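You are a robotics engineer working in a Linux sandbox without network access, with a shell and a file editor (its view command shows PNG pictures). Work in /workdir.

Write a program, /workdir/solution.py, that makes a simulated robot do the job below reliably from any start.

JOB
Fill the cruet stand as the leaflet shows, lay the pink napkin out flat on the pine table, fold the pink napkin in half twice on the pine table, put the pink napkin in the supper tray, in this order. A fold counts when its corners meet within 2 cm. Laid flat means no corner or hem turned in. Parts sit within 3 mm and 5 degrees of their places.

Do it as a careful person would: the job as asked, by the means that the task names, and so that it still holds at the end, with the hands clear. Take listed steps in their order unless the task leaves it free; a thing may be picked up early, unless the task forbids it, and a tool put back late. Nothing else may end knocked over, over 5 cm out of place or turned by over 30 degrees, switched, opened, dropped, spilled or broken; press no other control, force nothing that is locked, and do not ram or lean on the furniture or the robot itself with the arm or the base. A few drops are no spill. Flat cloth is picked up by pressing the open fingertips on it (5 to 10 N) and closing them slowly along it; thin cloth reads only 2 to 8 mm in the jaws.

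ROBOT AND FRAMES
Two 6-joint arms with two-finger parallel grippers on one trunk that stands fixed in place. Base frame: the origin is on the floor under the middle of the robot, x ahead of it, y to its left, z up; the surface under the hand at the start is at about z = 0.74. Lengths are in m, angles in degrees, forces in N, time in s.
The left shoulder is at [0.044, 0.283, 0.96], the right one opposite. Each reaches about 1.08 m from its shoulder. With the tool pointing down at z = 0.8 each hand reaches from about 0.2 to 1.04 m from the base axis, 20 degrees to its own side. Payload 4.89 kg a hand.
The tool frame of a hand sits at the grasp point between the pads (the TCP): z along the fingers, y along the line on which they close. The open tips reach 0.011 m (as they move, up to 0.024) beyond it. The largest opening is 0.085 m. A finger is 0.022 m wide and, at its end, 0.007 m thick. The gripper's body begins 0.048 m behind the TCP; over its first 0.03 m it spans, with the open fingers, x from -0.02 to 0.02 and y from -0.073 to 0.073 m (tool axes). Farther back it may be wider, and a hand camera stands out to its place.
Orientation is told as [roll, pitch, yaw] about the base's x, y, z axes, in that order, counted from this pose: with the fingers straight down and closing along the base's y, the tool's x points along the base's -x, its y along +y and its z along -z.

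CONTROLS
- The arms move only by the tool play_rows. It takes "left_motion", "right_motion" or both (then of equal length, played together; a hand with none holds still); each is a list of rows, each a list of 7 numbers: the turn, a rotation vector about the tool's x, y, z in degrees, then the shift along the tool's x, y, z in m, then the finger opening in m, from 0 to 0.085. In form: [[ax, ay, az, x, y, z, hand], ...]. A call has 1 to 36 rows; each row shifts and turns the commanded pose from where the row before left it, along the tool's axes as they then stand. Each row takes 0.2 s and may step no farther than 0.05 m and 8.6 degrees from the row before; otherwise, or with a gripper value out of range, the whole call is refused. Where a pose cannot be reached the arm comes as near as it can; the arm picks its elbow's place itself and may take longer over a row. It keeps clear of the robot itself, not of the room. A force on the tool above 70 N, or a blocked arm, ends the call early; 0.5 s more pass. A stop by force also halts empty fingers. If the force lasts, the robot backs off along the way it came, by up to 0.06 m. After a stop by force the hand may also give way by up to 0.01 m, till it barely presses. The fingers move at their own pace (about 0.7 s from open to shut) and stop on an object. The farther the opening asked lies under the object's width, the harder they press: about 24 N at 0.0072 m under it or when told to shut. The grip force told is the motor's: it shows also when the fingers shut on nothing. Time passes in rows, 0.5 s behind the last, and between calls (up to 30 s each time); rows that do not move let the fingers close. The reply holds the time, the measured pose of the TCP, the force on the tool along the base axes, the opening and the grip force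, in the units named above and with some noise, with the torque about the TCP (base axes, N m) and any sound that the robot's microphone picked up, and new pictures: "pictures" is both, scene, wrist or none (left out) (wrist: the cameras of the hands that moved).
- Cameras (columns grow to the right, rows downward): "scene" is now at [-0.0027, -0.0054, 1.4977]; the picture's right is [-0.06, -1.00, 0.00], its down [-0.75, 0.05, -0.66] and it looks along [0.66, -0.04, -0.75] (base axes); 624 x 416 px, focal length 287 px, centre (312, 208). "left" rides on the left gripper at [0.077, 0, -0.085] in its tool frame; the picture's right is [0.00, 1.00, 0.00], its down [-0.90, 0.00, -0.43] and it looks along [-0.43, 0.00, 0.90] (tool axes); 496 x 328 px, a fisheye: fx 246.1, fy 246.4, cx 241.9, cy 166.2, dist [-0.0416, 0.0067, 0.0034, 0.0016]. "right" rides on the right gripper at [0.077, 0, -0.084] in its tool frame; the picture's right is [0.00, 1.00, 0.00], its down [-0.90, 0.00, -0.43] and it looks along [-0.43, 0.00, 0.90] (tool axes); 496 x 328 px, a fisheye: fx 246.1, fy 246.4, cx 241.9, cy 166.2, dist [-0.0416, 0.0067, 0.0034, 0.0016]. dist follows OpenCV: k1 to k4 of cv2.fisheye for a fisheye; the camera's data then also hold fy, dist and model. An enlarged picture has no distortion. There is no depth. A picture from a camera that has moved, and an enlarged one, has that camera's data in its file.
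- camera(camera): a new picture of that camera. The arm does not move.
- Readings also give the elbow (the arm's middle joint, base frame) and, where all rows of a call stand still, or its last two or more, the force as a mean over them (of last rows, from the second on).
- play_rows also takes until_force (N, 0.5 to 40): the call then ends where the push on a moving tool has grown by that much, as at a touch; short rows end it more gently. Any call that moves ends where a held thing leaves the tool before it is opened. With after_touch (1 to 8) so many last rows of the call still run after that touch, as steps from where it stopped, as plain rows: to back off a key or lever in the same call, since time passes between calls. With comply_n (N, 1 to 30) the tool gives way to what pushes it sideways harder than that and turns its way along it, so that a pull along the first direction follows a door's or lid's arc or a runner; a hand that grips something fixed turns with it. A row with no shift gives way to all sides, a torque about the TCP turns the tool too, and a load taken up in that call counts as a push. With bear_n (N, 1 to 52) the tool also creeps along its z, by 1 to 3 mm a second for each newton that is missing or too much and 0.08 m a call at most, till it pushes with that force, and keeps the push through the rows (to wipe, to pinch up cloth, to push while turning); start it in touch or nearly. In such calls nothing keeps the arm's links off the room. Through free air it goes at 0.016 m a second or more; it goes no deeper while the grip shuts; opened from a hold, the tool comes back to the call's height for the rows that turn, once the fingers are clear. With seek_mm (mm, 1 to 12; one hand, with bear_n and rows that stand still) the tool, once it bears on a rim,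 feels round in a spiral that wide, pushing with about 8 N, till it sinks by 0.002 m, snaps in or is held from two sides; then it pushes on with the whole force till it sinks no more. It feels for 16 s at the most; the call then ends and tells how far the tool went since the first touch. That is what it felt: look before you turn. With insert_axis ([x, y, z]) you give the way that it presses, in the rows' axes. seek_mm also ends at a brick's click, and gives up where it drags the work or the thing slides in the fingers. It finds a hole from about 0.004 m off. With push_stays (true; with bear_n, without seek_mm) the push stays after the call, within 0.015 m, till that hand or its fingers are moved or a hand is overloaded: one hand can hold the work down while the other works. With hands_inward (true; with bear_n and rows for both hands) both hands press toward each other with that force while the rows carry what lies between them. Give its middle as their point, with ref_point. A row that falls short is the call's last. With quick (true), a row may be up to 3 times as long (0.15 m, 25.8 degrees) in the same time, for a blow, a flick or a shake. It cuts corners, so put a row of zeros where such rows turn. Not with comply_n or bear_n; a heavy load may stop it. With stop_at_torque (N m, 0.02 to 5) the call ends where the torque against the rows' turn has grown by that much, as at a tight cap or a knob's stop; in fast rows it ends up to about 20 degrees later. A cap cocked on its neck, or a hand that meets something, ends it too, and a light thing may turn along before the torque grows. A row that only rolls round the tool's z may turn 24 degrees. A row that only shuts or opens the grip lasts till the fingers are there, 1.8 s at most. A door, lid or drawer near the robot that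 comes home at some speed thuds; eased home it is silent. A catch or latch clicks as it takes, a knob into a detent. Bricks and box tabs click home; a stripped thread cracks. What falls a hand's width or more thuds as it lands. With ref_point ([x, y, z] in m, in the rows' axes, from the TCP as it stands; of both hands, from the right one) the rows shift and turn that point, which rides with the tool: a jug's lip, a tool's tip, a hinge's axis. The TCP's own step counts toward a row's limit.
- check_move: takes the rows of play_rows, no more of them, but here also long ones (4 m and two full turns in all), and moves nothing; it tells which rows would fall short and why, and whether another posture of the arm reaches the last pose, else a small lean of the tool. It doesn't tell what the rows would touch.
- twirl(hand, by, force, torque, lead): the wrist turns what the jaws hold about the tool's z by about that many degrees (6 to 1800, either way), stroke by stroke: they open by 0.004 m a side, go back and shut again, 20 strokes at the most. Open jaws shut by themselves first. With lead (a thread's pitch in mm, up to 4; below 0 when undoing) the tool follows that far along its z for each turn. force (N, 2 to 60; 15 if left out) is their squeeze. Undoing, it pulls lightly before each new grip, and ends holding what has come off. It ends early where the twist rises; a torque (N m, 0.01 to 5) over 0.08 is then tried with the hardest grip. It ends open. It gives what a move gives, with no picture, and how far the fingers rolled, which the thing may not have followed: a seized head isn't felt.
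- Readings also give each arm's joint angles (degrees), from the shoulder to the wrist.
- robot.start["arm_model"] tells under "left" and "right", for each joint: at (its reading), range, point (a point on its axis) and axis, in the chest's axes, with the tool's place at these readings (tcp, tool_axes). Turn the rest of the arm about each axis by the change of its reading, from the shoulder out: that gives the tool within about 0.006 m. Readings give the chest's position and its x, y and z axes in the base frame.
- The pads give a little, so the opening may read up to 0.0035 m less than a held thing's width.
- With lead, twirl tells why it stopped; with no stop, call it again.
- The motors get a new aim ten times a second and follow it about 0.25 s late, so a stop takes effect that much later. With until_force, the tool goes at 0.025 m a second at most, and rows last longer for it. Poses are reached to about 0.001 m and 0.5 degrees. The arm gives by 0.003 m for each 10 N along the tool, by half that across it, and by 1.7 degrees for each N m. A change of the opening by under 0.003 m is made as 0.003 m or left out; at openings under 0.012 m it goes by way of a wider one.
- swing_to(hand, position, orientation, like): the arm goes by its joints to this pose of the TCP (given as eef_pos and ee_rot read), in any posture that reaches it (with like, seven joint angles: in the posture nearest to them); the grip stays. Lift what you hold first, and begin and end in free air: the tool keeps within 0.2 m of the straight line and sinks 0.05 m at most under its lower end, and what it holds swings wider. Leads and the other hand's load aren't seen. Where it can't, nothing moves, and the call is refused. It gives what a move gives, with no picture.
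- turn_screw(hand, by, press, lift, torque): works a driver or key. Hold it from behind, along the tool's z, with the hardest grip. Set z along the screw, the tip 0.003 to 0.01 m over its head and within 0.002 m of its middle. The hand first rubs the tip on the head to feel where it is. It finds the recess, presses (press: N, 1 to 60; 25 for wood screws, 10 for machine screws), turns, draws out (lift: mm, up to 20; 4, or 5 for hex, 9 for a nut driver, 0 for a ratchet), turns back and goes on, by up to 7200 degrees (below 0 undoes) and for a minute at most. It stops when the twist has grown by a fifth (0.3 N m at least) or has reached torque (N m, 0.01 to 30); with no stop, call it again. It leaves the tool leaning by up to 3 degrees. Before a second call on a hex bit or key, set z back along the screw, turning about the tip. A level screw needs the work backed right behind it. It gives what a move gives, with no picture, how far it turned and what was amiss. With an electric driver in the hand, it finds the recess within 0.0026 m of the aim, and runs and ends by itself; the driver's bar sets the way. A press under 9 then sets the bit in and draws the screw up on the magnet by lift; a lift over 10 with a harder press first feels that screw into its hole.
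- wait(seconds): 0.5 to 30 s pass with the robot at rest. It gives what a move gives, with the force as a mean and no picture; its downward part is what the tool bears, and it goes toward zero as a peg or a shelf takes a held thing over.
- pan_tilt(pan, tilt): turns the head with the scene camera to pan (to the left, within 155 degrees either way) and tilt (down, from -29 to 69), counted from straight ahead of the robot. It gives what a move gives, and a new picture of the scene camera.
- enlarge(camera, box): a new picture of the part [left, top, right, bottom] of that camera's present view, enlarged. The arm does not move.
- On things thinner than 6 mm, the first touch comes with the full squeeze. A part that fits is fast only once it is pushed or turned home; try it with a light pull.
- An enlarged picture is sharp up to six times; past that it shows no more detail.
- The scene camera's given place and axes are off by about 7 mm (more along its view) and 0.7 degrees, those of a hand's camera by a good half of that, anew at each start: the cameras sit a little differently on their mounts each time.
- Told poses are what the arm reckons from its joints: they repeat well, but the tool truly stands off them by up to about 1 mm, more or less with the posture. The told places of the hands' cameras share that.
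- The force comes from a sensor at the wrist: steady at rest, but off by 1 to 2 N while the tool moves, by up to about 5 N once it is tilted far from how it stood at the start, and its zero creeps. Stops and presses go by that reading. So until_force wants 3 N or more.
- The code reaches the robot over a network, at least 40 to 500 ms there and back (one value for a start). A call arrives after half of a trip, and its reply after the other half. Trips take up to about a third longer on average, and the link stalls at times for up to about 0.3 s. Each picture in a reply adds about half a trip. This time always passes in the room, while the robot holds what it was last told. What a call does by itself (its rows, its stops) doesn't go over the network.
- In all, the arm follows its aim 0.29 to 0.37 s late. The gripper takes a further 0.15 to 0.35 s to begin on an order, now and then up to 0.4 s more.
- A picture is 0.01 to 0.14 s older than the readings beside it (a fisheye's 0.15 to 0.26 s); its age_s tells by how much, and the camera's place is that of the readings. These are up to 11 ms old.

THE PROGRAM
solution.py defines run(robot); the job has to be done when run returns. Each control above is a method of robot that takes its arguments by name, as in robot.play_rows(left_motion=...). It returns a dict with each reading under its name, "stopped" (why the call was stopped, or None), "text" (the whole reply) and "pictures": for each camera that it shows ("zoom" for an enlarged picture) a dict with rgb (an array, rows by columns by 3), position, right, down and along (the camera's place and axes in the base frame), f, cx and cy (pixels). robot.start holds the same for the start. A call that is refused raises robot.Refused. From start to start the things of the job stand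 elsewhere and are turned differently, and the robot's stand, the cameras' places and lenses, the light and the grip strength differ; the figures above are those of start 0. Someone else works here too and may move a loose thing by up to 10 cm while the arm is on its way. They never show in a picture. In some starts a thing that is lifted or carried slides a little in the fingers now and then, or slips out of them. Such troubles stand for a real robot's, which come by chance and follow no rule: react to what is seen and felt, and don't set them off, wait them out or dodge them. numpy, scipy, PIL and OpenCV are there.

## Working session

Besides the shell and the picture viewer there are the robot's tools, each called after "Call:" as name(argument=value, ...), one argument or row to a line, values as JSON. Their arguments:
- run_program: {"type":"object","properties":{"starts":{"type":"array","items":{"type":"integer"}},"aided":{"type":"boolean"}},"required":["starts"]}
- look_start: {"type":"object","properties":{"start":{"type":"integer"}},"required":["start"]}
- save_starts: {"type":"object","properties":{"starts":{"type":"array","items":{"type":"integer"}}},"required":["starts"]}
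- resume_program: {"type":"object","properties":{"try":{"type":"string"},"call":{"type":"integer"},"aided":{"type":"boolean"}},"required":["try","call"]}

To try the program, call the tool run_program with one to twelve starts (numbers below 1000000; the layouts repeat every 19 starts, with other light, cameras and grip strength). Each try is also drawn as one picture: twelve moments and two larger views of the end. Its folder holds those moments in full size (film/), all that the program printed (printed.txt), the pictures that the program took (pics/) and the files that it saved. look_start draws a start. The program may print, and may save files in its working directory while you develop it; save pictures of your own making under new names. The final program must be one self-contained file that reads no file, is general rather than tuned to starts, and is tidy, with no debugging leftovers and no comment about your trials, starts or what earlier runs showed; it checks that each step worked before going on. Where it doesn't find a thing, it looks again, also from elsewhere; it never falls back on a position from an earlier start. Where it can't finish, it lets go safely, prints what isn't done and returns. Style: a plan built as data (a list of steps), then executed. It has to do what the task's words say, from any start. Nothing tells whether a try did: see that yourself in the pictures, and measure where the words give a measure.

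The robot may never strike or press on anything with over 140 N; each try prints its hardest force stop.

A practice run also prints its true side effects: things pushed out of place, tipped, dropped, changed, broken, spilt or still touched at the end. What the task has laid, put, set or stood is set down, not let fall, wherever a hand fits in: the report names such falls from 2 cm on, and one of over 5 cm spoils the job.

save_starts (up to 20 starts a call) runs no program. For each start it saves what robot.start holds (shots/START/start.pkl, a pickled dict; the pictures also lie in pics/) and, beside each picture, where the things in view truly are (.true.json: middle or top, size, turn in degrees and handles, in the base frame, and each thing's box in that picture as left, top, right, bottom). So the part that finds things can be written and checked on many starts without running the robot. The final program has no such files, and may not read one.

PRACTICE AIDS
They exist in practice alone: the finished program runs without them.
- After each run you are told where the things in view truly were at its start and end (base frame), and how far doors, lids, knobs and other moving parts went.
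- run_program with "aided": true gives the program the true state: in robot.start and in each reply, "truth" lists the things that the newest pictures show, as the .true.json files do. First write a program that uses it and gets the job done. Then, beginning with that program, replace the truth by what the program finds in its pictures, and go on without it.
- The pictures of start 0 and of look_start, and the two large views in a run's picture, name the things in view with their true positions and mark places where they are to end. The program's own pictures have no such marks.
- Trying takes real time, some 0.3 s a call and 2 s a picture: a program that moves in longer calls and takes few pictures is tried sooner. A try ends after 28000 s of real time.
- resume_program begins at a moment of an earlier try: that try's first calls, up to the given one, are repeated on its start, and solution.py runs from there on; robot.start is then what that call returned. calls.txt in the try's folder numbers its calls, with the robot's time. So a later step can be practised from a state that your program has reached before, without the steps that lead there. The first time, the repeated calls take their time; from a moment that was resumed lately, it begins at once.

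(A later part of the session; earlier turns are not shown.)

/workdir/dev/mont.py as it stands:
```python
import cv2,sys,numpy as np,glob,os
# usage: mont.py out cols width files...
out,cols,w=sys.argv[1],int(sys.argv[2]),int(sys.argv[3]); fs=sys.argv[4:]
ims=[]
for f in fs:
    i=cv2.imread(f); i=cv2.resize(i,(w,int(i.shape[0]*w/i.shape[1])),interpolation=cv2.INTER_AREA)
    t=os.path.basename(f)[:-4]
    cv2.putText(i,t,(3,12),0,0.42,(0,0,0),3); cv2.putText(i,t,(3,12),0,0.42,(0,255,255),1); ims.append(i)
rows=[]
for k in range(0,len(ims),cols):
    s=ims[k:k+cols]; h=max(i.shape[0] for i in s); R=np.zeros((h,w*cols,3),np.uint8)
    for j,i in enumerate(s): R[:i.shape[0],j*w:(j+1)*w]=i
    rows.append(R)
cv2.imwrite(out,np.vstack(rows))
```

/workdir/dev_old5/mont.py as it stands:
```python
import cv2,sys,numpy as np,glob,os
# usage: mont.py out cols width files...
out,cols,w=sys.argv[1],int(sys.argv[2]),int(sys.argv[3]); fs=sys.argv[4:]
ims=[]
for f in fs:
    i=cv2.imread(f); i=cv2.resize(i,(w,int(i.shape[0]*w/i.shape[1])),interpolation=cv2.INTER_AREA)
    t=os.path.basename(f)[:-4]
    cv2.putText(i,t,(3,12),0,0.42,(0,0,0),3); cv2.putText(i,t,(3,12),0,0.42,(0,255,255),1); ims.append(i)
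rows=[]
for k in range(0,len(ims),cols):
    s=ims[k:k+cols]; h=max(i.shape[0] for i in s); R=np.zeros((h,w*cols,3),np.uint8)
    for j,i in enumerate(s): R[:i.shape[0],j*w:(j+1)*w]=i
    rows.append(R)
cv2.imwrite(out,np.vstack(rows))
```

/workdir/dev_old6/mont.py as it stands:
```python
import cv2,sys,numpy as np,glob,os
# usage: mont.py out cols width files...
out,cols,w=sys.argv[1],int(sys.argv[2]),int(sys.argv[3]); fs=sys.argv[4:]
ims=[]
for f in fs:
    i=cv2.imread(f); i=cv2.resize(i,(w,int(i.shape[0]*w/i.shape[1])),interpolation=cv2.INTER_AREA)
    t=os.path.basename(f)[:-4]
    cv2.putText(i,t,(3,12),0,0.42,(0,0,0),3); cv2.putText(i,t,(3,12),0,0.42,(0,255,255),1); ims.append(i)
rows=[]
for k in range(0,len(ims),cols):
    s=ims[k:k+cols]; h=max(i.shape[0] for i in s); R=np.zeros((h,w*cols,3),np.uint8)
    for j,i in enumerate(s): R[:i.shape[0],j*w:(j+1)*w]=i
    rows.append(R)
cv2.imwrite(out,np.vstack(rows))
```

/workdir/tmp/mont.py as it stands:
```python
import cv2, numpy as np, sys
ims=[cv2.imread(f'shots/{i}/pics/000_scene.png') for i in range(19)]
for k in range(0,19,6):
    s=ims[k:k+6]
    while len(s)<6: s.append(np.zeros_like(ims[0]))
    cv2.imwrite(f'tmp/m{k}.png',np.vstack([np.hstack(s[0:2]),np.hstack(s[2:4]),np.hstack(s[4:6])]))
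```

```bash
cd /workdir; cat dev/p5_scene.py dev/p6_cruet.py dev/p9_plan.py
```

```text
# ---------------------------------------------------------------- the hand among the things

def hand_boxes(opening):
    """Fingers, gripper, camera and wrist as boxes in the tool's frame: ranges of x, y and z."""
    tip, gap = fingertip(opening), opening / 2
    fingers = [((-half, half), (side * gap, side * (gap + thick)), reach) for side in (-1, 1)
               for half, thick, reach in ((0.011, 0.0075, (tip - 0.038, tip)), (0.014, 0.03, (-0.045, tip - 0.036)))]
    span = 0.056 + 0.2 * opening
    return fingers + [((-0.02, 0.02), (-span, span), (-0.078, -0.045)), ((-0.04, 0.04), (-0.063, 0.063), (-0.15, -0.078)),
                      ((0.04, 0.1), (-0.022, 0.022), (-0.12, -0.068)), ((-0.05, 0.05), (-0.05, 0.05), (-0.3, -0.15))]


def hand_solids(pose, oversize):
    boxes = [box_corners(*box) for box in hand_boxes(pose.opening)]
    return [pose.position + (box + oversize * np.sign(box - box.mean(0))) @ pose.axes.T for box in boxes]


def finger_solids(pose):
    """What of the hand its own camera sees."""
    return hand_solids(pose, 0.0015)[:5]


def hand_points(pose):
    """Points on the hand's underside."""
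    upright = pose.axes[2, 2] < -0.85
    points = [box_corners(*(np.linspace(*span, int(abs(span[1] - span[0]) / 0.012) + 2) for span in (x, y)),
                          z[1:] if upright else np.linspace(*z, 3)) for x, y, z in hand_boxes(pose.opening)]
    return pose.position + np.vstack(points) @ pose.axes.T


def room_left(points, posts):
    """The least gap between the points and upright posts, each (x, y, radius, top over the table)."""
    posts = posts[np.all((posts[:, :2] > points[:, :2].min(0) - 0.1) & (posts[:, :2] < points[:, :2].max(0) + 0.1), 1)]
    aside = np.linalg.norm(points[:, None, :2] - posts[:, :2], axis=-1) - posts[:, 2]
    return float(np.min(np.maximum(aside, points[:, 2:] - TABLE_Z - posts[:, 3]), initial=0.06))


def posts_at(places, radius, top):
    places = np.reshape(places, (-1, 2))
    return np.column_stack([places, np.full(len(places), radius), np.full(len(places), top)])


def part_posts(shape, stance):
    if stance.lies():
        radius, length = shape.profile[1][0], shape.profile[-1][1]
        return posts_at(stance.foot[:2] + np.outer(np.linspace(0.01, length - 0.01, 6), stance.axes[:2, 2]), radius + 0.002, 2 * radius)
    return np.vstack([posts_at(stance.foot[:2], radius, stance.foot[2] - TABLE_Z + height) for radius, height in shape.profile[1:]])


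def tray_posts(tray):
    corners = tray.corners(TRAY_HALF - 0.005)
    return np.vstack([posts_at(np.linspace(a, b, 24), 0.007, TRAY_RIM) for a, b in zip(corners, np.roll(corners, 1, 0))])


class Scene:
    """What is known of the table and the things on it."""

    def __init__(self, rig):
        self.rig = rig
        self.wood = {}                                  # the table's colour in each hand's camera
        self.table = self.grid = self.leaflet = self.stand = None
        self.tray = self.tray_home = None               # it has a home while it stands aside
        self.loose = {}                                 # the stances of the parts on the table
        self.ruled_out = {name: [] for name in PARTS}   # stances that a closer look has not borne out
        self.hold = None                                # the part that is in the fingers
        self.seated = []                                # the parts that are in their places
        self.cloth = np.empty((0, 2))                   # points that the napkin covers
        self.bed = None                                 # the frame at the table's edge where it is spread and folded
        self.misses = 0                                 # how many rounds of spreading it have failed in a row
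        self.share_to_beat = 0.0                        # if less of it lies open than this, the last round brought no gain
        self.hem_tried = False                          # whether a fold has been begun since the last round
        self.least_overhang = 0.0135                    # how far a hem must stick out to be folded; less with each refusal
        self.open_way = None                            # from its middle to where its four corners come together

    def posts(self, without=(), cloth=True):
        """All that stands on the table, as posts."""
        posts = [posts_at(self.cloth if cloth else [], 0.008, 0.04)]
        stances = dict(self.loose)
        if self.stand:
            stances.update({name: Stance(foot_in(self.stand, name)) for name in self.seated})
            block = box_corners(np.linspace(-0.115, 0.115, 17), (-0.026, 0.0, 0.026), [0])[:, :2]
            handle = np.linspace([-HANDLE_HALF, HANDLE_ROW], [HANDLE_HALF, HANDLE_ROW], 11)
            posts += [posts_at(self.stand.to_base(block), 0.011, STAND_TOP), posts_at(self.stand.to_base(handle), 0.0035, HANDLE_TOP)]
        posts += [part_posts(PARTS[name].shape, stance) for name, stance in stances.items() if name not in without]
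        if self.tray:
            posts.append(tray_posts(self.tray))
        if self.leaflet:
            for top in np.linspace(0.03, LEAFLET_TOP, 7):
                row = np.linspace([-LEAFLET_HALF, LEAFLET_LEAN * top], [LEAFLET_HALF, LEAFLET_LEAN * top], 22)
                posts.append(posts_at(self.leaflet.to_base(row), 0.012, top))
            posts.append(posts_at(self.leaflet.to_base(box_corners((-0.17, 0.0, 0.17), (0.14, 0.18), [0])[:, :2]), 0.05, LEAFLET_TOP))
        return np.vstack(posts)

    def is_open_table(self, xy, margin=0.0):
        """Which places lie on the table's top and not behind the leaflet, as the scene camera sees it."""
        inside = self.table.holds(xy, TABLE_HALF - margin)
        if self.leaflet:
            camera = self.leaflet.to_local(self.rig.camera_now("scene").position)
            local = self.leaflet.to_local(xy)
            crossing = camera[0] + (local[..., 0] - camera[0]) * -camera[1] / np.maximum(local[..., 1] - camera[1], 1e-3)
            inside &= ~((local[..., 1] > -0.005 - margin) & (np.abs(crossing) < LEAFLET_HALF + 0.02 + margin))
        return inside

    def travel(self, goals, load=0.0):
        """Bring hands to poses over the table, round the leaflet and each other; load is how far what they hold hangs under the TCP."""
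        posts = self.posts()
        starts = {hand: self.rig.aim[hand] for hand in goals}
        goals = {hand: completed(goal, starts[hand]) for hand, goal in goals.items()}
        apart = sum(SIDE[hand] * (starts[hand].position[1] + goals[hand].position[1]) / 2 for hand in goals)
        aside = max(0.3 - apart, 0.0) / 2 if len(goals) > 1 else 0.0

        def route(hand, back):
            start, goal = starts[hand], goals[hand]
            halfway = turn_about([0, 0, 1], (yaw_of(goal.axes) - yaw_of(start.axes)) / 2) @ start.axes
            top = max(start.position[2], goal.position[2])
            ends = [np.append(pose.position[:2], top) for pose in (start, goal)]
            ends = [end if reach_to_spare(hand, end, pose.axes) > 0.003 else pose.position for end, pose in zip(ends, (start, goal))]
            middle = np.append((ends[0] + ends[1])[:2] / 2 + [-back, aside * SIDE[hand]], top)
            return [start._replace(position=ends[0]), Pose(middle, halfway, goal.opening), goal._replace(position=ends[1]), goal]

        def room(path):
            between = [a._replace(position=a.position + part * (b.position - a.position), axes=(a, b)[part > 0.5].axes)
                       for a, b in zip(path[:2], path[1:3]) for part in (0.2, 0.4, 0.6, 0.8, 1.0)][:-1]
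            return min(0.015, *(room_left(np.vstack([hand_points(pose), pose.position - [0, 0, load]]), posts) for pose in between))

        self.rig.go({hand: max((route(hand, back) for back in (0.0, 0.08, 0.16, 0.3)), key=room) for hand in goals}, rest=2)
        self.rig.take_bearings(goals)

    def lift_hands(self, hands):
        """Raise the hands over all that stands on the table but the leaflet, and turn the fingers straight down."""
        aims = {hand: self.rig.aim[hand] for hand in hands}
        self.rig.move({hand: [Pose(at_height(aim.position, max(aim.position[2] - TABLE_Z, 0.16)), tool_axes(yaw_of(aim.axes)))]
                       for hand, aim in aims.items()})

    def park(self, hands=HANDS):
        """Take the hands out of the scene camera's view of the table."""
        places = {hand: np.array([0.4, 0.54 * SIDE[hand], 1.1]) for hand in hands}
        away = [hand for hand in hands if distance(self.rig.pose(hand).position, places[hand]) > 0.02]
        if away:
            self.lift_hands(away)
            self.travel({hand: Pose(places[hand], tool_axes()) for hand in away})

    def find_table(self):
        self.park()
        for pan, tilt in ((None, None), (0, 46), (0, 35), (20, 46), (-20, 46)):
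            if pan is not None:
                self.rig.turn_head(pan, tilt)
            view = self.rig.picture("scene")
            self.table = find_table(view)
            if self.table and view.shows(at_height(self.table.corners(TABLE_HALF), 0.0), 8).all():
                break
        if not self.table:
            raise Trouble("the pine table is not in sight")

    def calibrate(self):
        """Learn how the cameras sit on their mounts, from pictures of the table's grain out of many poses."""
        rig, pictures = self.rig, []
        for yaw, height, ahead in ((0, 0.28, -0.14), (70, 0.21, -0.11), (0, 0.16, -0.09), (-70, 0.21, -0.17)):
            self.travel({hand: Pose(at_height(self.table.to_base([ahead, 0.05 + 0.27 * SIDE[hand]]), height),
                                    tool_axes(yaw, 10), WIDE_OPEN) for hand in HANDS})
            pictures += [(hand, rig.picture(hand).picture) for hand in HANDS]
        self.park()
        overhead = [("scene", view.picture) for view in self.scene_views()]
        grid = Grid.over(self.table.corners(TABLE_HALF - 0.01), 0.002)

        def taken_by(*cameras):
            return [(camera, picture) for camera, picture in pictures + overhead if camera in cameras]

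        def views_of(*cameras):
            return [View(picture, rig.errors[camera]) for camera, picture in taken_by(*cameras)]

        for hand in HANDS:
            rig.errors, _ = align_on_grain(taken_by(hand), rig.errors, [hand], grid)
        rig.errors["scene"] = aim_on_grain([picture for _, picture in overhead], views_of(*HANDS), grid)
        for _ in range(2):
            rig.errors, agreement = align_on_grain(pictures + overhead, rig.errors, [*HANDS, "scene"], grid)
        note("calibrated", agreement, np.degrees(rig.errors["scene"][:3]))
        if agreement < 0.75:
            raise Trouble("the cameras' pictures of the table do not agree")
        self.wood = {hand: wood_colour(np.array([log_colours(view.rgb[::4, ::4]) for view in views_of(hand)])) for hand in HANDS}
        table = fit_table(views_of(*HANDS), find_table(rig.picture("scene")) or self.table)
        if not table:
            raise Trouble("the table's near edge is not in sight")
        self.table, self.grid = table, Grid.over(table.corners(TABLE_HALF), 0.004)

    def scene_views(self):
        return [self.rig.close_up("scene", box_around(self.table.to_base([0.0, across]), (TABLE_HALF[0], 0.24), 0.05))
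                for across in (0.42, 0.0, -0.42)]

    def hand_sight(self, hand, view):
        """This view of the hand's camera, sorted by colour, without the fingers."""
        return Sight([view], [colour_shares(view, self.wood[hand])]).without(finger_solids(self.rig.pose(hand)))

    def sight_from_above(self):
        """The table as the hands' cameras see it from several places over it."""
        sight = Sight([])
        for ahead, across in ((-0.24, 0.42), (-0.24, 0.17), (-0.02, 0.17), (-0.02, 0.42)):
            self.travel({hand: Pose(at_height(self.table.to_base([ahead, across * SIDE[hand]]), 0.31), tool_axes(), WIDE_OPEN) for hand in HANDS})
            for hand in HANDS:
                sight += self.hand_sight(hand, self.rig.picture(hand))
        self.park()
        return sight

    def look_over(self, *wanted):
        """Find all things anew with the scene camera. What is wanted and not seen is then sought with the hands' cameras."""
        self.park()
        sight, known = Sight(self.scene_views()), self.stand
        self.leaflet = find_leaflet(sight, self.grid) or self.leaflet
        self.stand, self.tray, self.loose, self.cloth = None, None, {}, np.empty((0, 2))
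        self.take_in(sight, CLEAR_MATCH)
        if self.missing(wanted):
            self.take_in(self.sight_from_above() + sight, FAINT_MATCH)
        self.ruled_out.update({name: [] for name in self.missing(wanted) if name in PARTS})
        if known and self.stand and self.stand.is_near(known, 0.01, 6):
            self.stand = known
        if self.missing(wanted):
            raise Trouble(f"the {self.missing(wanted)[0]} is nowhere to be seen")

    def missing(self, wanted):
        found = {"stand": self.stand, "tray": self.tray, "napkin": len(self.cloth), **self.loose}
        return [name for name in wanted if not found.get(name)]

    def take_in(self, sight, least):
        """Add what this sight shows to the things found so far."""
        allowed = self.is_open_table(self.grid.xy)
        self.tray = self.tray or find_tray(sight, self.grid)
        self.stand = self.stand or find_stand(sight, self.grid, allowed, self.seated)
        if self.stand:
            sight = sight.without(stand_contents(self.stand, self.seated))
        for name in self.missing(set(PARTS) - set(self.seated)):
            stance = find_part(sight, self.grid, self.is_open_table(self.grid.xy, 0.022), name, self.ruled_out[name], least)
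            if stance:
                self.loose[name] = stance
        cloth = None if len(self.cloth) else cloth_mask(sight, self.grid, 0.015, allowed)
        if cloth is not None:
            self.cloth = self.grid.xy[::3, ::3][cloth[::3, ::3]]
            for stance in self.loose.values():
                self.cloth = self.cloth[np.linalg.norm(self.cloth - stance.foot[:2], axis=1) > 0.03]


def survey(scene):
    scene.find_table()
    scene.calibrate()
    scene.look_over("stand", "tray", "napkin", *PARTS)


# ---------------------------------------------------------------- handling the parts

LOOK_HEIGHT, CARRY_HEIGHT = 0.155, 0.122
GRIP_PLAY, RELEASE_PLAY = 0.02, 0.008
FALLEN_PITCH = -30


class Hold(namedtuple("Hold", "name hand width foot axes")):
    """A part in the fingers: their opening, and the part's foot and axes in the tool's frame."""

    @classmethod
    def of(cls, rig, name, hand, stance):
        pose = rig.pose(hand)
        return cls(name, hand, pose.opening, pose.axes.T @ (stance.foot - pose.position), pose.axes.T @ stance.axes)

    def stance(self, rig):
        pose = rig.pose(self.hand)
        return Stance(pose.position + pose.axes @ self.foot, pose.axes @ self.axes)

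    def lasts(self, rig):
        return abs(rig.width(self.hand) - self.width) < 0.005
< truncated lines 270-297 >
... scene.posts(without=[name, "mustard pot"] if PARTS[name].shape is LID else [name])
    return best_grip(hand, PARTS[name].shape, foot_in(scene.stand, name), pitch, RELEASE_PLAY, posts)


def choose_grip(scene, name):
    """The hand and its poses for taking the part, if it is on the table, and for setting it into the stand."""
    options = []
    for hand, pitch in itertools.product(HANDS, (0, -15, -28)):
        take = put = best_seating(scene, name, hand, pitch)
        if name in scene.loose:
            take = best_grip(hand, PARTS[name].shape, scene.loose[name].foot, pitch, GRIP_PLAY, scene.posts(without=[name]))
        options.append((min(take[0], put[0]), hand, take[1], put[1]))
        if options[-1][0] > 0.004:
            break
    merit, *choice = max(options, key=lambda option: option[0])
    if merit < -0.02:
        raise Trouble(f"no hand can reach both the {name} and its place")
    return choice


def hand_edges(scene, hand, points, solids=()):
    """The edges in a close-up of these points from the hand's camera."""
    rig = scene.rig
    return Edges(rig.close_up(hand, points), [*finger_solids(rig.pose(hand)), *solids])


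def close_on(scene, name, hand, pose, width):
    """Go down to the pose by feel, and close the fingers on the part, which has this width there."""
    rig = scene.rig
    if rig.move({hand: [pose]}, until_force=4):
        raise Trouble(f"the fingers met something on their way down to the {name}")
    rig.grip({hand: 0.0})
    rig.go({hand: [Pose()]})
    note("grip", name, rig.width(hand))
    if abs(rig.width(hand) - width + 0.001) > 0.004:
        raise Trouble(f"the fingers did not close on the {name}")


def take_part(scene, name, hand, pose):
    """Look at the upright part from close by, close the fingers on it and note how it sits in them."""
    rig, shape, foot = scene.rig, PARTS[name].shape, scene.loose[name].foot
    height = shape.profile[-1][1]
    scene.park(set(HANDS) - {hand})
    scene.travel({hand: pose._replace(position=at_height(pose.position, LOOK_HEIGHT), opening=0.07)})
    seen, support = fit_part(hand_edges(scene, hand, box_around(foot, 0.04, height)), shape, foot, 0.012)
    note("look", name, seen, support)
    if support < 0.65:
        scene.ruled_out[name].append(scene.loose[name])
        raise Trouble(f"the {name} is not where it was")
    pose = pose._replace(position=pose.position + seen - foot)
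    above = pose.position + [0, 0, height - shape.tips + 0.008]
    rig.go({hand: [pose._replace(position=at_height(above, LOOK_HEIGHT))]})
    rig.go({hand: [Pose(np.maximum(above, at_height(above, 0.13)))]})
    close_on(scene, name, hand, pose, shape.held)
    foot, support = fit_part(hand_edges(scene, hand, box_around(seen, 0.03, height)), shape, seen, 0.005)
    note("held", name, foot, support, mm(foot - seen))
    if support < 0.5:
        raise Trouble(f"the {name} does not sit well in the fingers")
    del scene.loose[name]
    scene.hold = Hold.of(rig, name, hand, Stance(foot))


def set_on_table(scene, keep_free=()):
    """Stand the held part on the freest spot near the hand, away from the places to keep free, and let it go.

    For a part that was taken lying, the fingers then point toward the robot.
    """
    rig, hold, posts = scene.rig, scene.hold, np.vstack([scene.posts(), posts_at(keep_free, 0.0, 0.0)])
    hand = hold.hand
    axes = rig.aim[hand].axes if hold.axes[2, 2] < -0.7 else tool_axes(0, FALLEN_PITCH + 90)

    def holding(spot, height):
        return hold.standing(at_height(spot, height), axes)._replace(opening=0.0)

    def merit(spot):
        low, high = holding(spot, 0.0), holding(spot, CARRY_HEIGHT)
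        return (min(reach_to_spare(hand, pose.position, pose.axes) - 0.02 for pose in (low, high)) > 0,
                min(room_left(hand_points(low._replace(opening=0.07)), posts), 0.025)
                + room_left(at_height([spot], 0.0), posts) - 0.02 * distance(spot, rig.aim[hand].position[:2]))

    spots = Grid((0.45, -0.3), (0.85, 0.55), 0.03).xy.reshape(-1, 2)
    spot = max(spots[scene.is_open_table(spots, 0.08) & ~scene.tray.holds(spots, TRAY_HALF)], key=merit)
    rig.go({hand: [raised(rig.aim[hand], max(TABLE_Z + CARRY_HEIGHT - hold.stance(rig).foot[2], 0.0))]}, speed=0.15)
    over = holding(spot, CARRY_HEIGHT)
    scene.travel({hand: over._replace(axes=tool_axes(yaw_of(axes)))}, load=hold.foot[2])
    rig.go({hand: [over, holding(spot, 0.025)]}, speed=0.12)
    rig.move({hand: [holding(spot, -0.01)]}, until_force=4)
    note("set on table", hold.stance(rig))
    scene.hold, scene.loose[hold.name] = None, Stance(at_height(spot, 0.0))
    rig.let_go([hand], 0.07)
    rig.move({hand: [raised(rig.aim[hand], CARRY_HEIGHT)]})


def fallen_grip(hand, shape, stance):
    """The pose for taking a fallen part by its waist, with the hand leaning over its top."""
    radius, length = shape.profile[1]
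    yaw = -SIDE[hand] * np.clip(-SIDE[hand] * heading(-stance.axes[:, 2]), -150, 179)
    axes = tool_axes(yaw, FALLEN_PITCH)
    waist = stance.foot + 0.6 * length * stance.axes[:, 2]
    tips = waist + axes[:, 2] * (radius - 0.009) / -axes[2, 2]
    return Pose(tips - axes[:, 2] * fingertip(2 * radius), axes, 2 * radius + 0.024)


def clear_the_way(scene, points):
    """Set aside the upright parts that stand where a hand with these points has to go."""
    for name, stance in list(scene.loose.items()):
        if not stance.lies() and room_left(points, part_posts(PARTS[name].shape, stance)) < 0.006:
            hand, taking, _ = choose_grip(scene, name)
            take_part(scene, name, hand, taking)
            set_on_table(scene, points[:, :2])


def stand_up(scene, name):
    """Take a part that has fallen over, turn it upright and set it on the table."""
    rig, shape, expected = scene.rig, PARTS[name].shape, scene.loose[name]
    middle = at_height(expected.foot + 0.03 * expected.axes[:, 2], LOOK_HEIGHT)
    hand = max(HANDS, key=lambda hand: reach_to_spare(hand, middle))
    scene.travel({hand: Pose(middle, tool_axes(wrap(heading(expected.axes[:, 2]) + 90, 180)), WIDE_OPEN)})
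    sight = scene.hand_sight(hand, rig.close_up(hand, box_around(middle, 0.11, 0.06))).without(stand_contents(scene.stand, scene.seated))
    stance = find_part(sight, Grid.around(middle, 0.08, 0.004), True, name, [], FAINT_MATCH)
    note("fallen", expected, stance)
    if not stance or not stance.lies():
        scene.ruled_out[name].append(expected)
        return

    def merit(hand):
        pose = fallen_grip(hand, shape, stance)
        return min(reach_to_spare(hand, raised(pose, CARRY_HEIGHT).position, pose.axes), 0.05) + 0.05 * (pose.axes[:2, 2] @ -stance.axes[:2, 2])

    hand = max(HANDS, key=merit)
    pose = fallen_grip(hand, shape, stance)
    scene.loose[name] = stance
    clear_the_way(scene, hand_points(pose))
    scene.park(set(HANDS) - {hand})
    scene.travel({hand: raised(pose, CARRY_HEIGHT)})
    rig.go({hand: [raised(pose, CARRY_HEIGHT), raised(pose, 0.09)]}, speed=0.12)
    close_on(scene, name, hand, pose, 2 * shape.profile[1][0])
    del scene.loose[name]
    aligned = Frame(rig.tips(hand)[:2], yaw_of(pose.axes) + 180)
    body = aligned.to_local(stance.foot + stance.axes[:, 2] * shape.profile[1][1] / 2)
    scene.hold = Hold.of(rig, name, hand, Stance.fallen(shape, Frame(aligned.to_base([body[0], 0.0]), aligned.yaw)))
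    set_on_table(scene)


# ---------------------------------------------------------------- filling the stand

def sight_place(scene, reach):
    """Where the held part's foot is to go, as the hand's camera sees it now; or None."""
    hold = scene.hold
    if not hold.lasts(scene.rig):
        raise Trouble(f"the {hold.name} has slipped out of the fingers")
    part, solids = PARTS[hold.name], part_solids(PARTS[hold.name].shape, *hold.stance(scene.rig))
    if part.shape is LID:
        pot = foot_in(scene.stand, "mustard pot")
        seen, support = fit_part(hand_edges(scene, hold.hand, box_around(pot, 0.04, 0.05), solids), POT, pot, reach, STAND_TOP)
        note("hole", hold.name, seen, support)
        return at_height(seen, part.seat) if support > 0.6 else None
    near = Frame(scene.stand.to_base([np.clip(part.hole, -0.04, 0.04), 0.0]), scene.stand.yaw)
    edges = hand_edges(scene, hold.hand, at_height(near.corners((0.095, 0.045)), STAND_TOP), solids + stand_contents(scene.stand, scene.seated))
    stand, support = refit_stand(edges, scene.stand, reach)
    note("hole", hold.name, foot_in(stand, hold.name), stand.yaw, support)
    if support < 0.55:
        return None
    scene.stand = stand
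    return foot_in(stand, hold.name)


def set_in_place(scene, axes):
    """Carry the held part over its place, with the tool about in these axes, and lower it until it stands there."""
    rig, name, hand = scene.rig, scene.hold.name, scene.hold.hand
    part, goal = PARTS[name], foot_in(scene.stand, name)
    depth = 0.006 if part.shape is LID else STAND_TOP - part.seat

    def holding(height):
        return {hand: [scene.hold.standing(goal + [0, 0, height], axes)]}

    def way_left():
        return scene.hold.stance(rig).foot[2] - goal[2]

    rig.go({hand: [raised(rig.aim[hand], CARRY_HEIGHT)]}, speed=0.15)
    scene.travel({hand: holding(CARRY_HEIGHT - part.seat)[hand][0]}, load=scene.hold.foot[2])
    goal = sight_place(scene, 0.01)
    if goal is None:
        raise Trouble("the stand is not where it was")
    rig.go(holding(CARRY_HEIGHT - part.seat), speed=0.12)
    rig.go(holding(depth + 0.03), speed=0.12)
    rig.settle([hand])
    again = sight_place(scene, 0.004)
    goal = goal if again is None else again
    rig.go(holding(depth + 0.015), speed=0.06)
    rig.settle([hand])
    rig.move(holding(-0.005), speed=0.01, until_force=4)
    note("down", name, scene.hold.stance(rig).foot - goal)
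    if way_left() > depth - 0.003:
        rig.move({hand: [Pose()] * 3}, bear_n=8, seek_mm=3, insert_axis=(rig.aim[hand].axes.T @ [0, 0, -1]).tolist())
        note("sought", name, scene.hold.stance(rig).foot - goal, rig.reading["text"][:600])
    elif way_left() > 0.002:
        rig.move({hand: [raised(rig.aim[hand], -way_left() - 0.003)]}, speed=0.01, until_force=8)
        note("pushed", name, scene.hold.stance(rig).foot - goal)
    if way_left() > max(depth - 0.002, 0.006):
        raise Trouble(f"the {name} does not go into its place")
    scene.hold = None
    rig.grip({hand: part.shape.held + RELEASE_PLAY})
    rig.go({hand: [Pose()]})
    rig.persist({hand: [Pose(at_height(rig.aim[hand].position, LOOK_HEIGHT + 0.01))]}, speed=0.12)


def is_in_place(scene, name, hand, pose):
    """Whether the hand's camera sees the part in its place, from over this pose or else from another side."""
    part, goal = PARTS[name], foot_in(scene.stand, name)
    for turn in np.copysign([0, 40, 80], -yaw_of(pose.axes)):
        over = Pose(at_height(pose.position, LOOK_HEIGHT + 0.01), turn_about([0, 0, 1], turn) @ pose.axes, 0.07)
        if turn and min(room_left(hand_points(over), scene.posts()), reach_to_spare(hand, over.position, over.axes)) < 0.012:
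            break
        scene.travel({hand: over})
        edges = hand_edges(scene, hand, box_around(goal, 0.035, part.seat + part.shape.profile[-1][1]))
        seen, support = fit_part(edges, part.shape, goal, 0.005, STAND_TOP - part.seat)
        note("seated", name, seen - goal, support)
        if support > 0.65 and distance(seen, goal) < 0.004:
            return True
    return False


def seat_part(scene, name):
    if name not in scene.loose or scene.stand.holds(scene.loose[name].foot, STAND_HALF):
        hand, _, seating = choose_grip(scene, name)
        if is_in_place(scene, name, hand, seating):
            scene.loose.pop(name, None)
            scene.seated.append(name)
            return
        scene.look_over(name, "stand", "tray")
    if scene.loose[name].lies():
        stand_up(scene, name)
        scene.look_over(name, "stand", "tray")
        if scene.loose[name].lies():
            raise Trouble(f"the {name} does not stand upright")
    hand, taking, seating = choose_grip(scene, name)
    take_part(scene, name, hand, taking)
    set_in_place(scene, seating.axes)
    if not is_in_place(scene, name, hand, seating):
        raise Trouble(f"the {name} does not sit in its place")
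    scene.seated.append(name)


# ---------------------------------------------------------------- the plan

# A step raises Trouble unless it sees that it has worked. It is then tried again; if the napkin is Spoilt, from FRESH_START on.
Step = namedtuple("Step", "words action arguments", defaults=((),))

FRESH_START = Step("make room for the napkin", make_room)
PLAN = [
    Step("look over the table", survey),
    *(Step(f"set the {name} in its place in the cruet stand", seat_part, (name,)) for name in PARTS),
    FRESH_START,
    Step("lay the napkin out flat", spread_napkin),
    Step("fold the napkin in half", first_fold),
    Step("fold the napkin in half again", second_fold),
    Step("turn the napkin's open corner to the table's edge", turn_corner_to_edge),
    Step("put the tray back, if it was moved aside", put_tray_back),
    Step("put the napkin in the tray", put_in_tray),
]
TRIES = 8


def free_hands(scene):
    """Set down what the hands hold, and take them out of the way."""
    rig = scene.rig
    rig.take_bearings(HANDS)
    shut = [hand for hand in HANDS if rig.aim[hand].opening == 0]
    if scene.hold and scene.hold.lasts(rig):
        set_on_table(scene)
    elif shut:
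        if scene.bed and any(rig.width(hand) > EMPTY_JAWS and rig.tips(hand)[2] > TABLE_Z + 0.05 for hand in shut):
            draw_onto_bed(scene, shut)
        rig.let_go(shut, min(max(map(rig.width, shut)) + 0.025, WIDE_OPEN))
    scene.hold = None
    scene.park()


def carry_out(scene, plan):
    """Execute the steps in their order. Returns those that are not done."""
    index, failures, troubled = 0, Counter(), False
    while index < len(plan) and max(failures.values(), default=0) < TRIES:
        step = plan[index]
        note("STEP", step.words)
        try:
            if troubled:
                free_hands(scene)
            if troubled and index:
                scene.look_over("stand", "tray")
            step.action(scene, *step.arguments)
            index, troubled = index + 1, False
        except (Trouble, scene.rig.robot.Refused) as trouble:
            print(f"Could not {step.words}: {trouble}.")
            failures[step.words] += 1
            index, troubled = plan.index(FRESH_START) if isinstance(trouble, Spoilt) else index, True
    return plan[index:]


def run(robot):
    scene = Scene(Rig(robot))
    undone = carry_out(scene, PLAN)
    for tidy_up in (free_hands, put_tray_back):
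        try:
            tidy_up(scene)
        except (Trouble, robot.Refused) as trouble:
            print(f"Could not tidy up: {trouble}.")
    print("Not done: " + "; ".join(step.words for step in undone) + "." if undone else "The job is done.")
```

```bash
cd /workdir; ls runs/058_start13/pics | tail -50; sed -n 125,160p runs/058_start13/calls.txt | cut -c1-160; cat runs/058_start13/truth.json | head -c 2500
```

```text
146_zoom.json
146_zoom.png
153_zoom.json
153_zoom.png
160_zoom.json
160_zoom.png
161_zoom.json
161_zoom.png
162_zoom.json
162_zoom.png
164_zoom.json
164_zoom.png
182_zoom.json
182_zoom.png
183_zoom.json
183_zoom.png
184_zoom.json
184_zoom.png
186_zoom.json
186_zoom.png
189_zoom.json
189_zoom.png
190_zoom.json
190_zoom.png
191_zoom.json
191_zoom.png
194_zoom.json
194_zoom.png
197_zoom.json
197_zoom.png
198_zoom.json
198_zoom.png
199_zoom.json
199_zoom.png
200_zoom.json
200_zoom.png
201_zoom.json
201_zoom.png
202_zoom.json
202_zoom.png
205_zoom.json
205_zoom.png
208_zoom.json
208_zoom.png
209_zoom.json
209_zoom.png
210_zoom.json
210_zoom.png
212_zoom.json
212_zoom.png
125 260.1 s play_rows
126 260.5 s enlarge
127 262.8 s play_rows
128 264.5 s play_rows
129 266.2 s play_rows
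130 267.5 s play_rows
131 272.0 s play_rows
132 272.4 s enlarge
133 273.1 s enlarge
134 273.7 s enlarge
135 280.5 s play_rows
136 280.9 s enlarge
137 285.9 s play_rows
138 287.6 s play_rows
139 292.3 s play_rows
140 294.8 s play_rows
141 296.0 s play_rows
142 299.5 s play_rows
143 303.9 s play_rows
144 307.6 s play_rows
145 310.0 s play_rows
146 311.8 s play_rows
147 313.5 s play_rows
148 315.1 s play_rows
149 317.9 s play_rows
150 321.1 s play_rows
151 321.6 s enlarge
152 322.2 s enlarge
153 322.9 s enlarge
154 328.4 s play_rows
155 328.8 s enlarge
156 330.4 s play_rows
157 334.0 s play_rows
158 334.4 s enlarge
159 335.0 s enlarge
160 335.7 s enlarge
[{"name": "cruet stand", "centre": [0.74, 0.368, 0.779], "size": [0.25, 0.072, 0.078], "yaw": 32.0, "tilt": 0, "foot_top_z": [0.74, 0.818]}, {"name": "salt pot", "centre": [0.658, 0.21, 0.773], "size": [0.032, 0.032, 0.067], "yaw": -3.0, "tilt": 0, "foot_top_z": [0.74, 0.807]}, {"name": "pepper pot", "centre": [0.473, 0.244, 0.773], "size": [0.032, 0.032, 0.067], "yaw": -36.0, "tilt": 0, "foot_top_z": [0.74, 0.807]}, {"name": "vinegar bottle", "centre": [0.572, 0.472, 0.789], "size": [0.036, 0.036, 0.098], "yaw": -13.0, "tilt": 0, "foot_top_z": [0.74, 0.838]}, {"name": "oil bottle", "centre": [0.463, 0.382, 0.789], "size": [0.036, 0.036, 0.098], "yaw": -51.0, "tilt": 0, "foot_top_z": [0.74, 0.838]}, {"name": "mustard pot", "centre": [0.466, 0.123, 0.761], "size": [0.04, 0.04, 0.042], "yaw": 125.0, "tilt": 0, "foot_top_z": [0.74, 0.782]}, {"name": "mustard lid", "centre": [0.572, 0.126, 0.753], "size": [0.042, 0.042, 0.026], "yaw": 80.0, "tilt": 0, "foot_top_z": [0.74, 0.766]}, {"name": "pink napkin", "centre": [0.629, -0.057, 0.759], "corners": [[0.495, -0.06, 0.749], [0.607, -0.172, 0.741], [0.705, -0.077, 0.768], [0.677,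 0.033, 0.741]], "top_z": 0.799, "own_corners": [[0.625, 0.011, 0.746], [0.701, -0.057, 0.741], [0.617, -0.174, 0.741], [0.5, -0.049, 0.741]], "lies_open": 0.27}, {"name": "pine table", "top": [0.75, -0.07, 0.74], "size": [1.28, 0.68], "yaw": -90.0}, {"name": "supper tray", "top": [0.714, -0.387, 0.744], "size": [0.234, 0.294], "yaw": -94.0}, {"name": "supper tray", "centre": [0.714, -0.387, 0.749], "size": [0.24, 0.3, 0.018], "yaw": -94.0, "tilt": 0, "foot_top_z": [0.74, 0.758]}, {"name": "cruet leaflet", "centre": [0.904, 0.001, 0.873], "size": [0.42, 0.193, 0.265], "yaw": -78.0, "tilt": 0, "foot_top_z": [0.74, 1.005]}]
```

```bash
cd /workdir; ls runs/058_start13/pics/*.png | tail -32 | tr '\n' ' '; python3 dev/mont.py tmp/m.png 4 400 $(ls runs/058_start13/pics/*zoom.png | tail -24 | head -12); sed -n 20,56p dev/p6_cruet.py
```

```text
runs/058_start13/pics/106_zoom.png runs/058_start13/pics/116_zoom.png runs/058_start13/pics/119_zoom.png runs/058_start13/pics/125_zoom.png runs/058_start13/pics/129_zoom.png runs/058_start13/pics/133_zoom.png runs/058_start13/pics/144_zoom.png runs/058_start13/pics/146_zoom.png runs/058_start13/pics/153_zoom.png runs/058_start13/pics/160_zoom.png runs/058_start13/pics/161_zoom.png runs/058_start13/pics/162_zoom.png runs/058_start13/pics/164_zoom.png runs/058_start13/pics/182_zoom.png runs/058_start13/pics/183_zoom.png runs/058_start13/pics/184_zoom.png runs/058_start13/pics/186_zoom.png runs/058_start13/pics/189_zoom.png runs/058_start13/pics/190_zoom.png runs/058_start13/pics/191_zoom.png runs/058_start13/pics/194_zoom.png runs/058_start13/pics/197_zoom.png runs/058_start13/pics/198_zoom.png runs/058_start13/pics/199_zoom.png runs/058_start13/pics/200_zoom.png runs/058_start13/pics/201_zoom.png runs/058_start13/pics/202_zoom.png runs/058_start13/pics/205_zoom.png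 runs/058_start13/pics/208_zoom.png runs/058_start13/pics/209_zoom.png runs/058_start13/pics/210_zoom.png runs/058_start13/pics/212_zoom.png         return Stance(pose.position + pose.axes @ self.foot, pose.axes @ self.axes)

    def lasts(self, rig):
        return abs(rig.width(self.hand) - self.width) < 0.005

    def standing(self, foot, axes):
        """The pose nearest to these axes in which the part stands upright with its foot at this point."""
        top = axes @ self.axes[:, 2]
        axes = turn_about(np.cross(top, [0, 0, 1]), np.degrees(np.arccos(min(top[2], 1.0)))) @ axes
        return Pose(foot - axes @ self.foot, axes)


def grip_pose(shape, foot, yaw, pitch, play):
    axes = tool_axes(yaw, pitch)
    tips = foot + [0, 0, shape.tips + 0.011 * abs(np.sin(np.radians(pitch)))]
    return Pose(tips - axes[:, 2] * fingertip(shape.held), axes, shape.held + play)


def best_grip(hand, shape, foot, pitch, play, posts):
    """(merit, pose) of the way round to hold a part at this place that leaves the hand the most room."""
    options = [(-1.0, None)]
    for yaw in range(-120, 121, 10):
        pose = grip_pose(shape, foot, yaw, pitch, play)
        if reach_to_spare(hand, pose.position + [0, 0, CARRY_HEIGHT + 0.01], pose.axes) > 0.004:
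            room = room_left(hand_points(pose), posts)
            options.append((min(room, 0.008) + 0.1 * min(room, 0.025) - 1e-5 * abs(yaw) - 2e-4 * abs(pitch), pose))
    return max(options, key=lambda option: option[0])


def best_seating(scene, name, hand, pitch):
    """(merit, pose) of the hand that holds the part in its place."""
    posts = scene.posts(without=[name, "mustard pot"] if PARTS[name].shape is LID else [name])
    return best_grip(hand, PARTS[name].shape, foot_in(scene.stand, name), pitch, RELEASE_PLAY, posts)


def choose_grip(scene, name):
    """The hand and its poses for taking the part, if it is on the table, and for setting it into the stand."""
```

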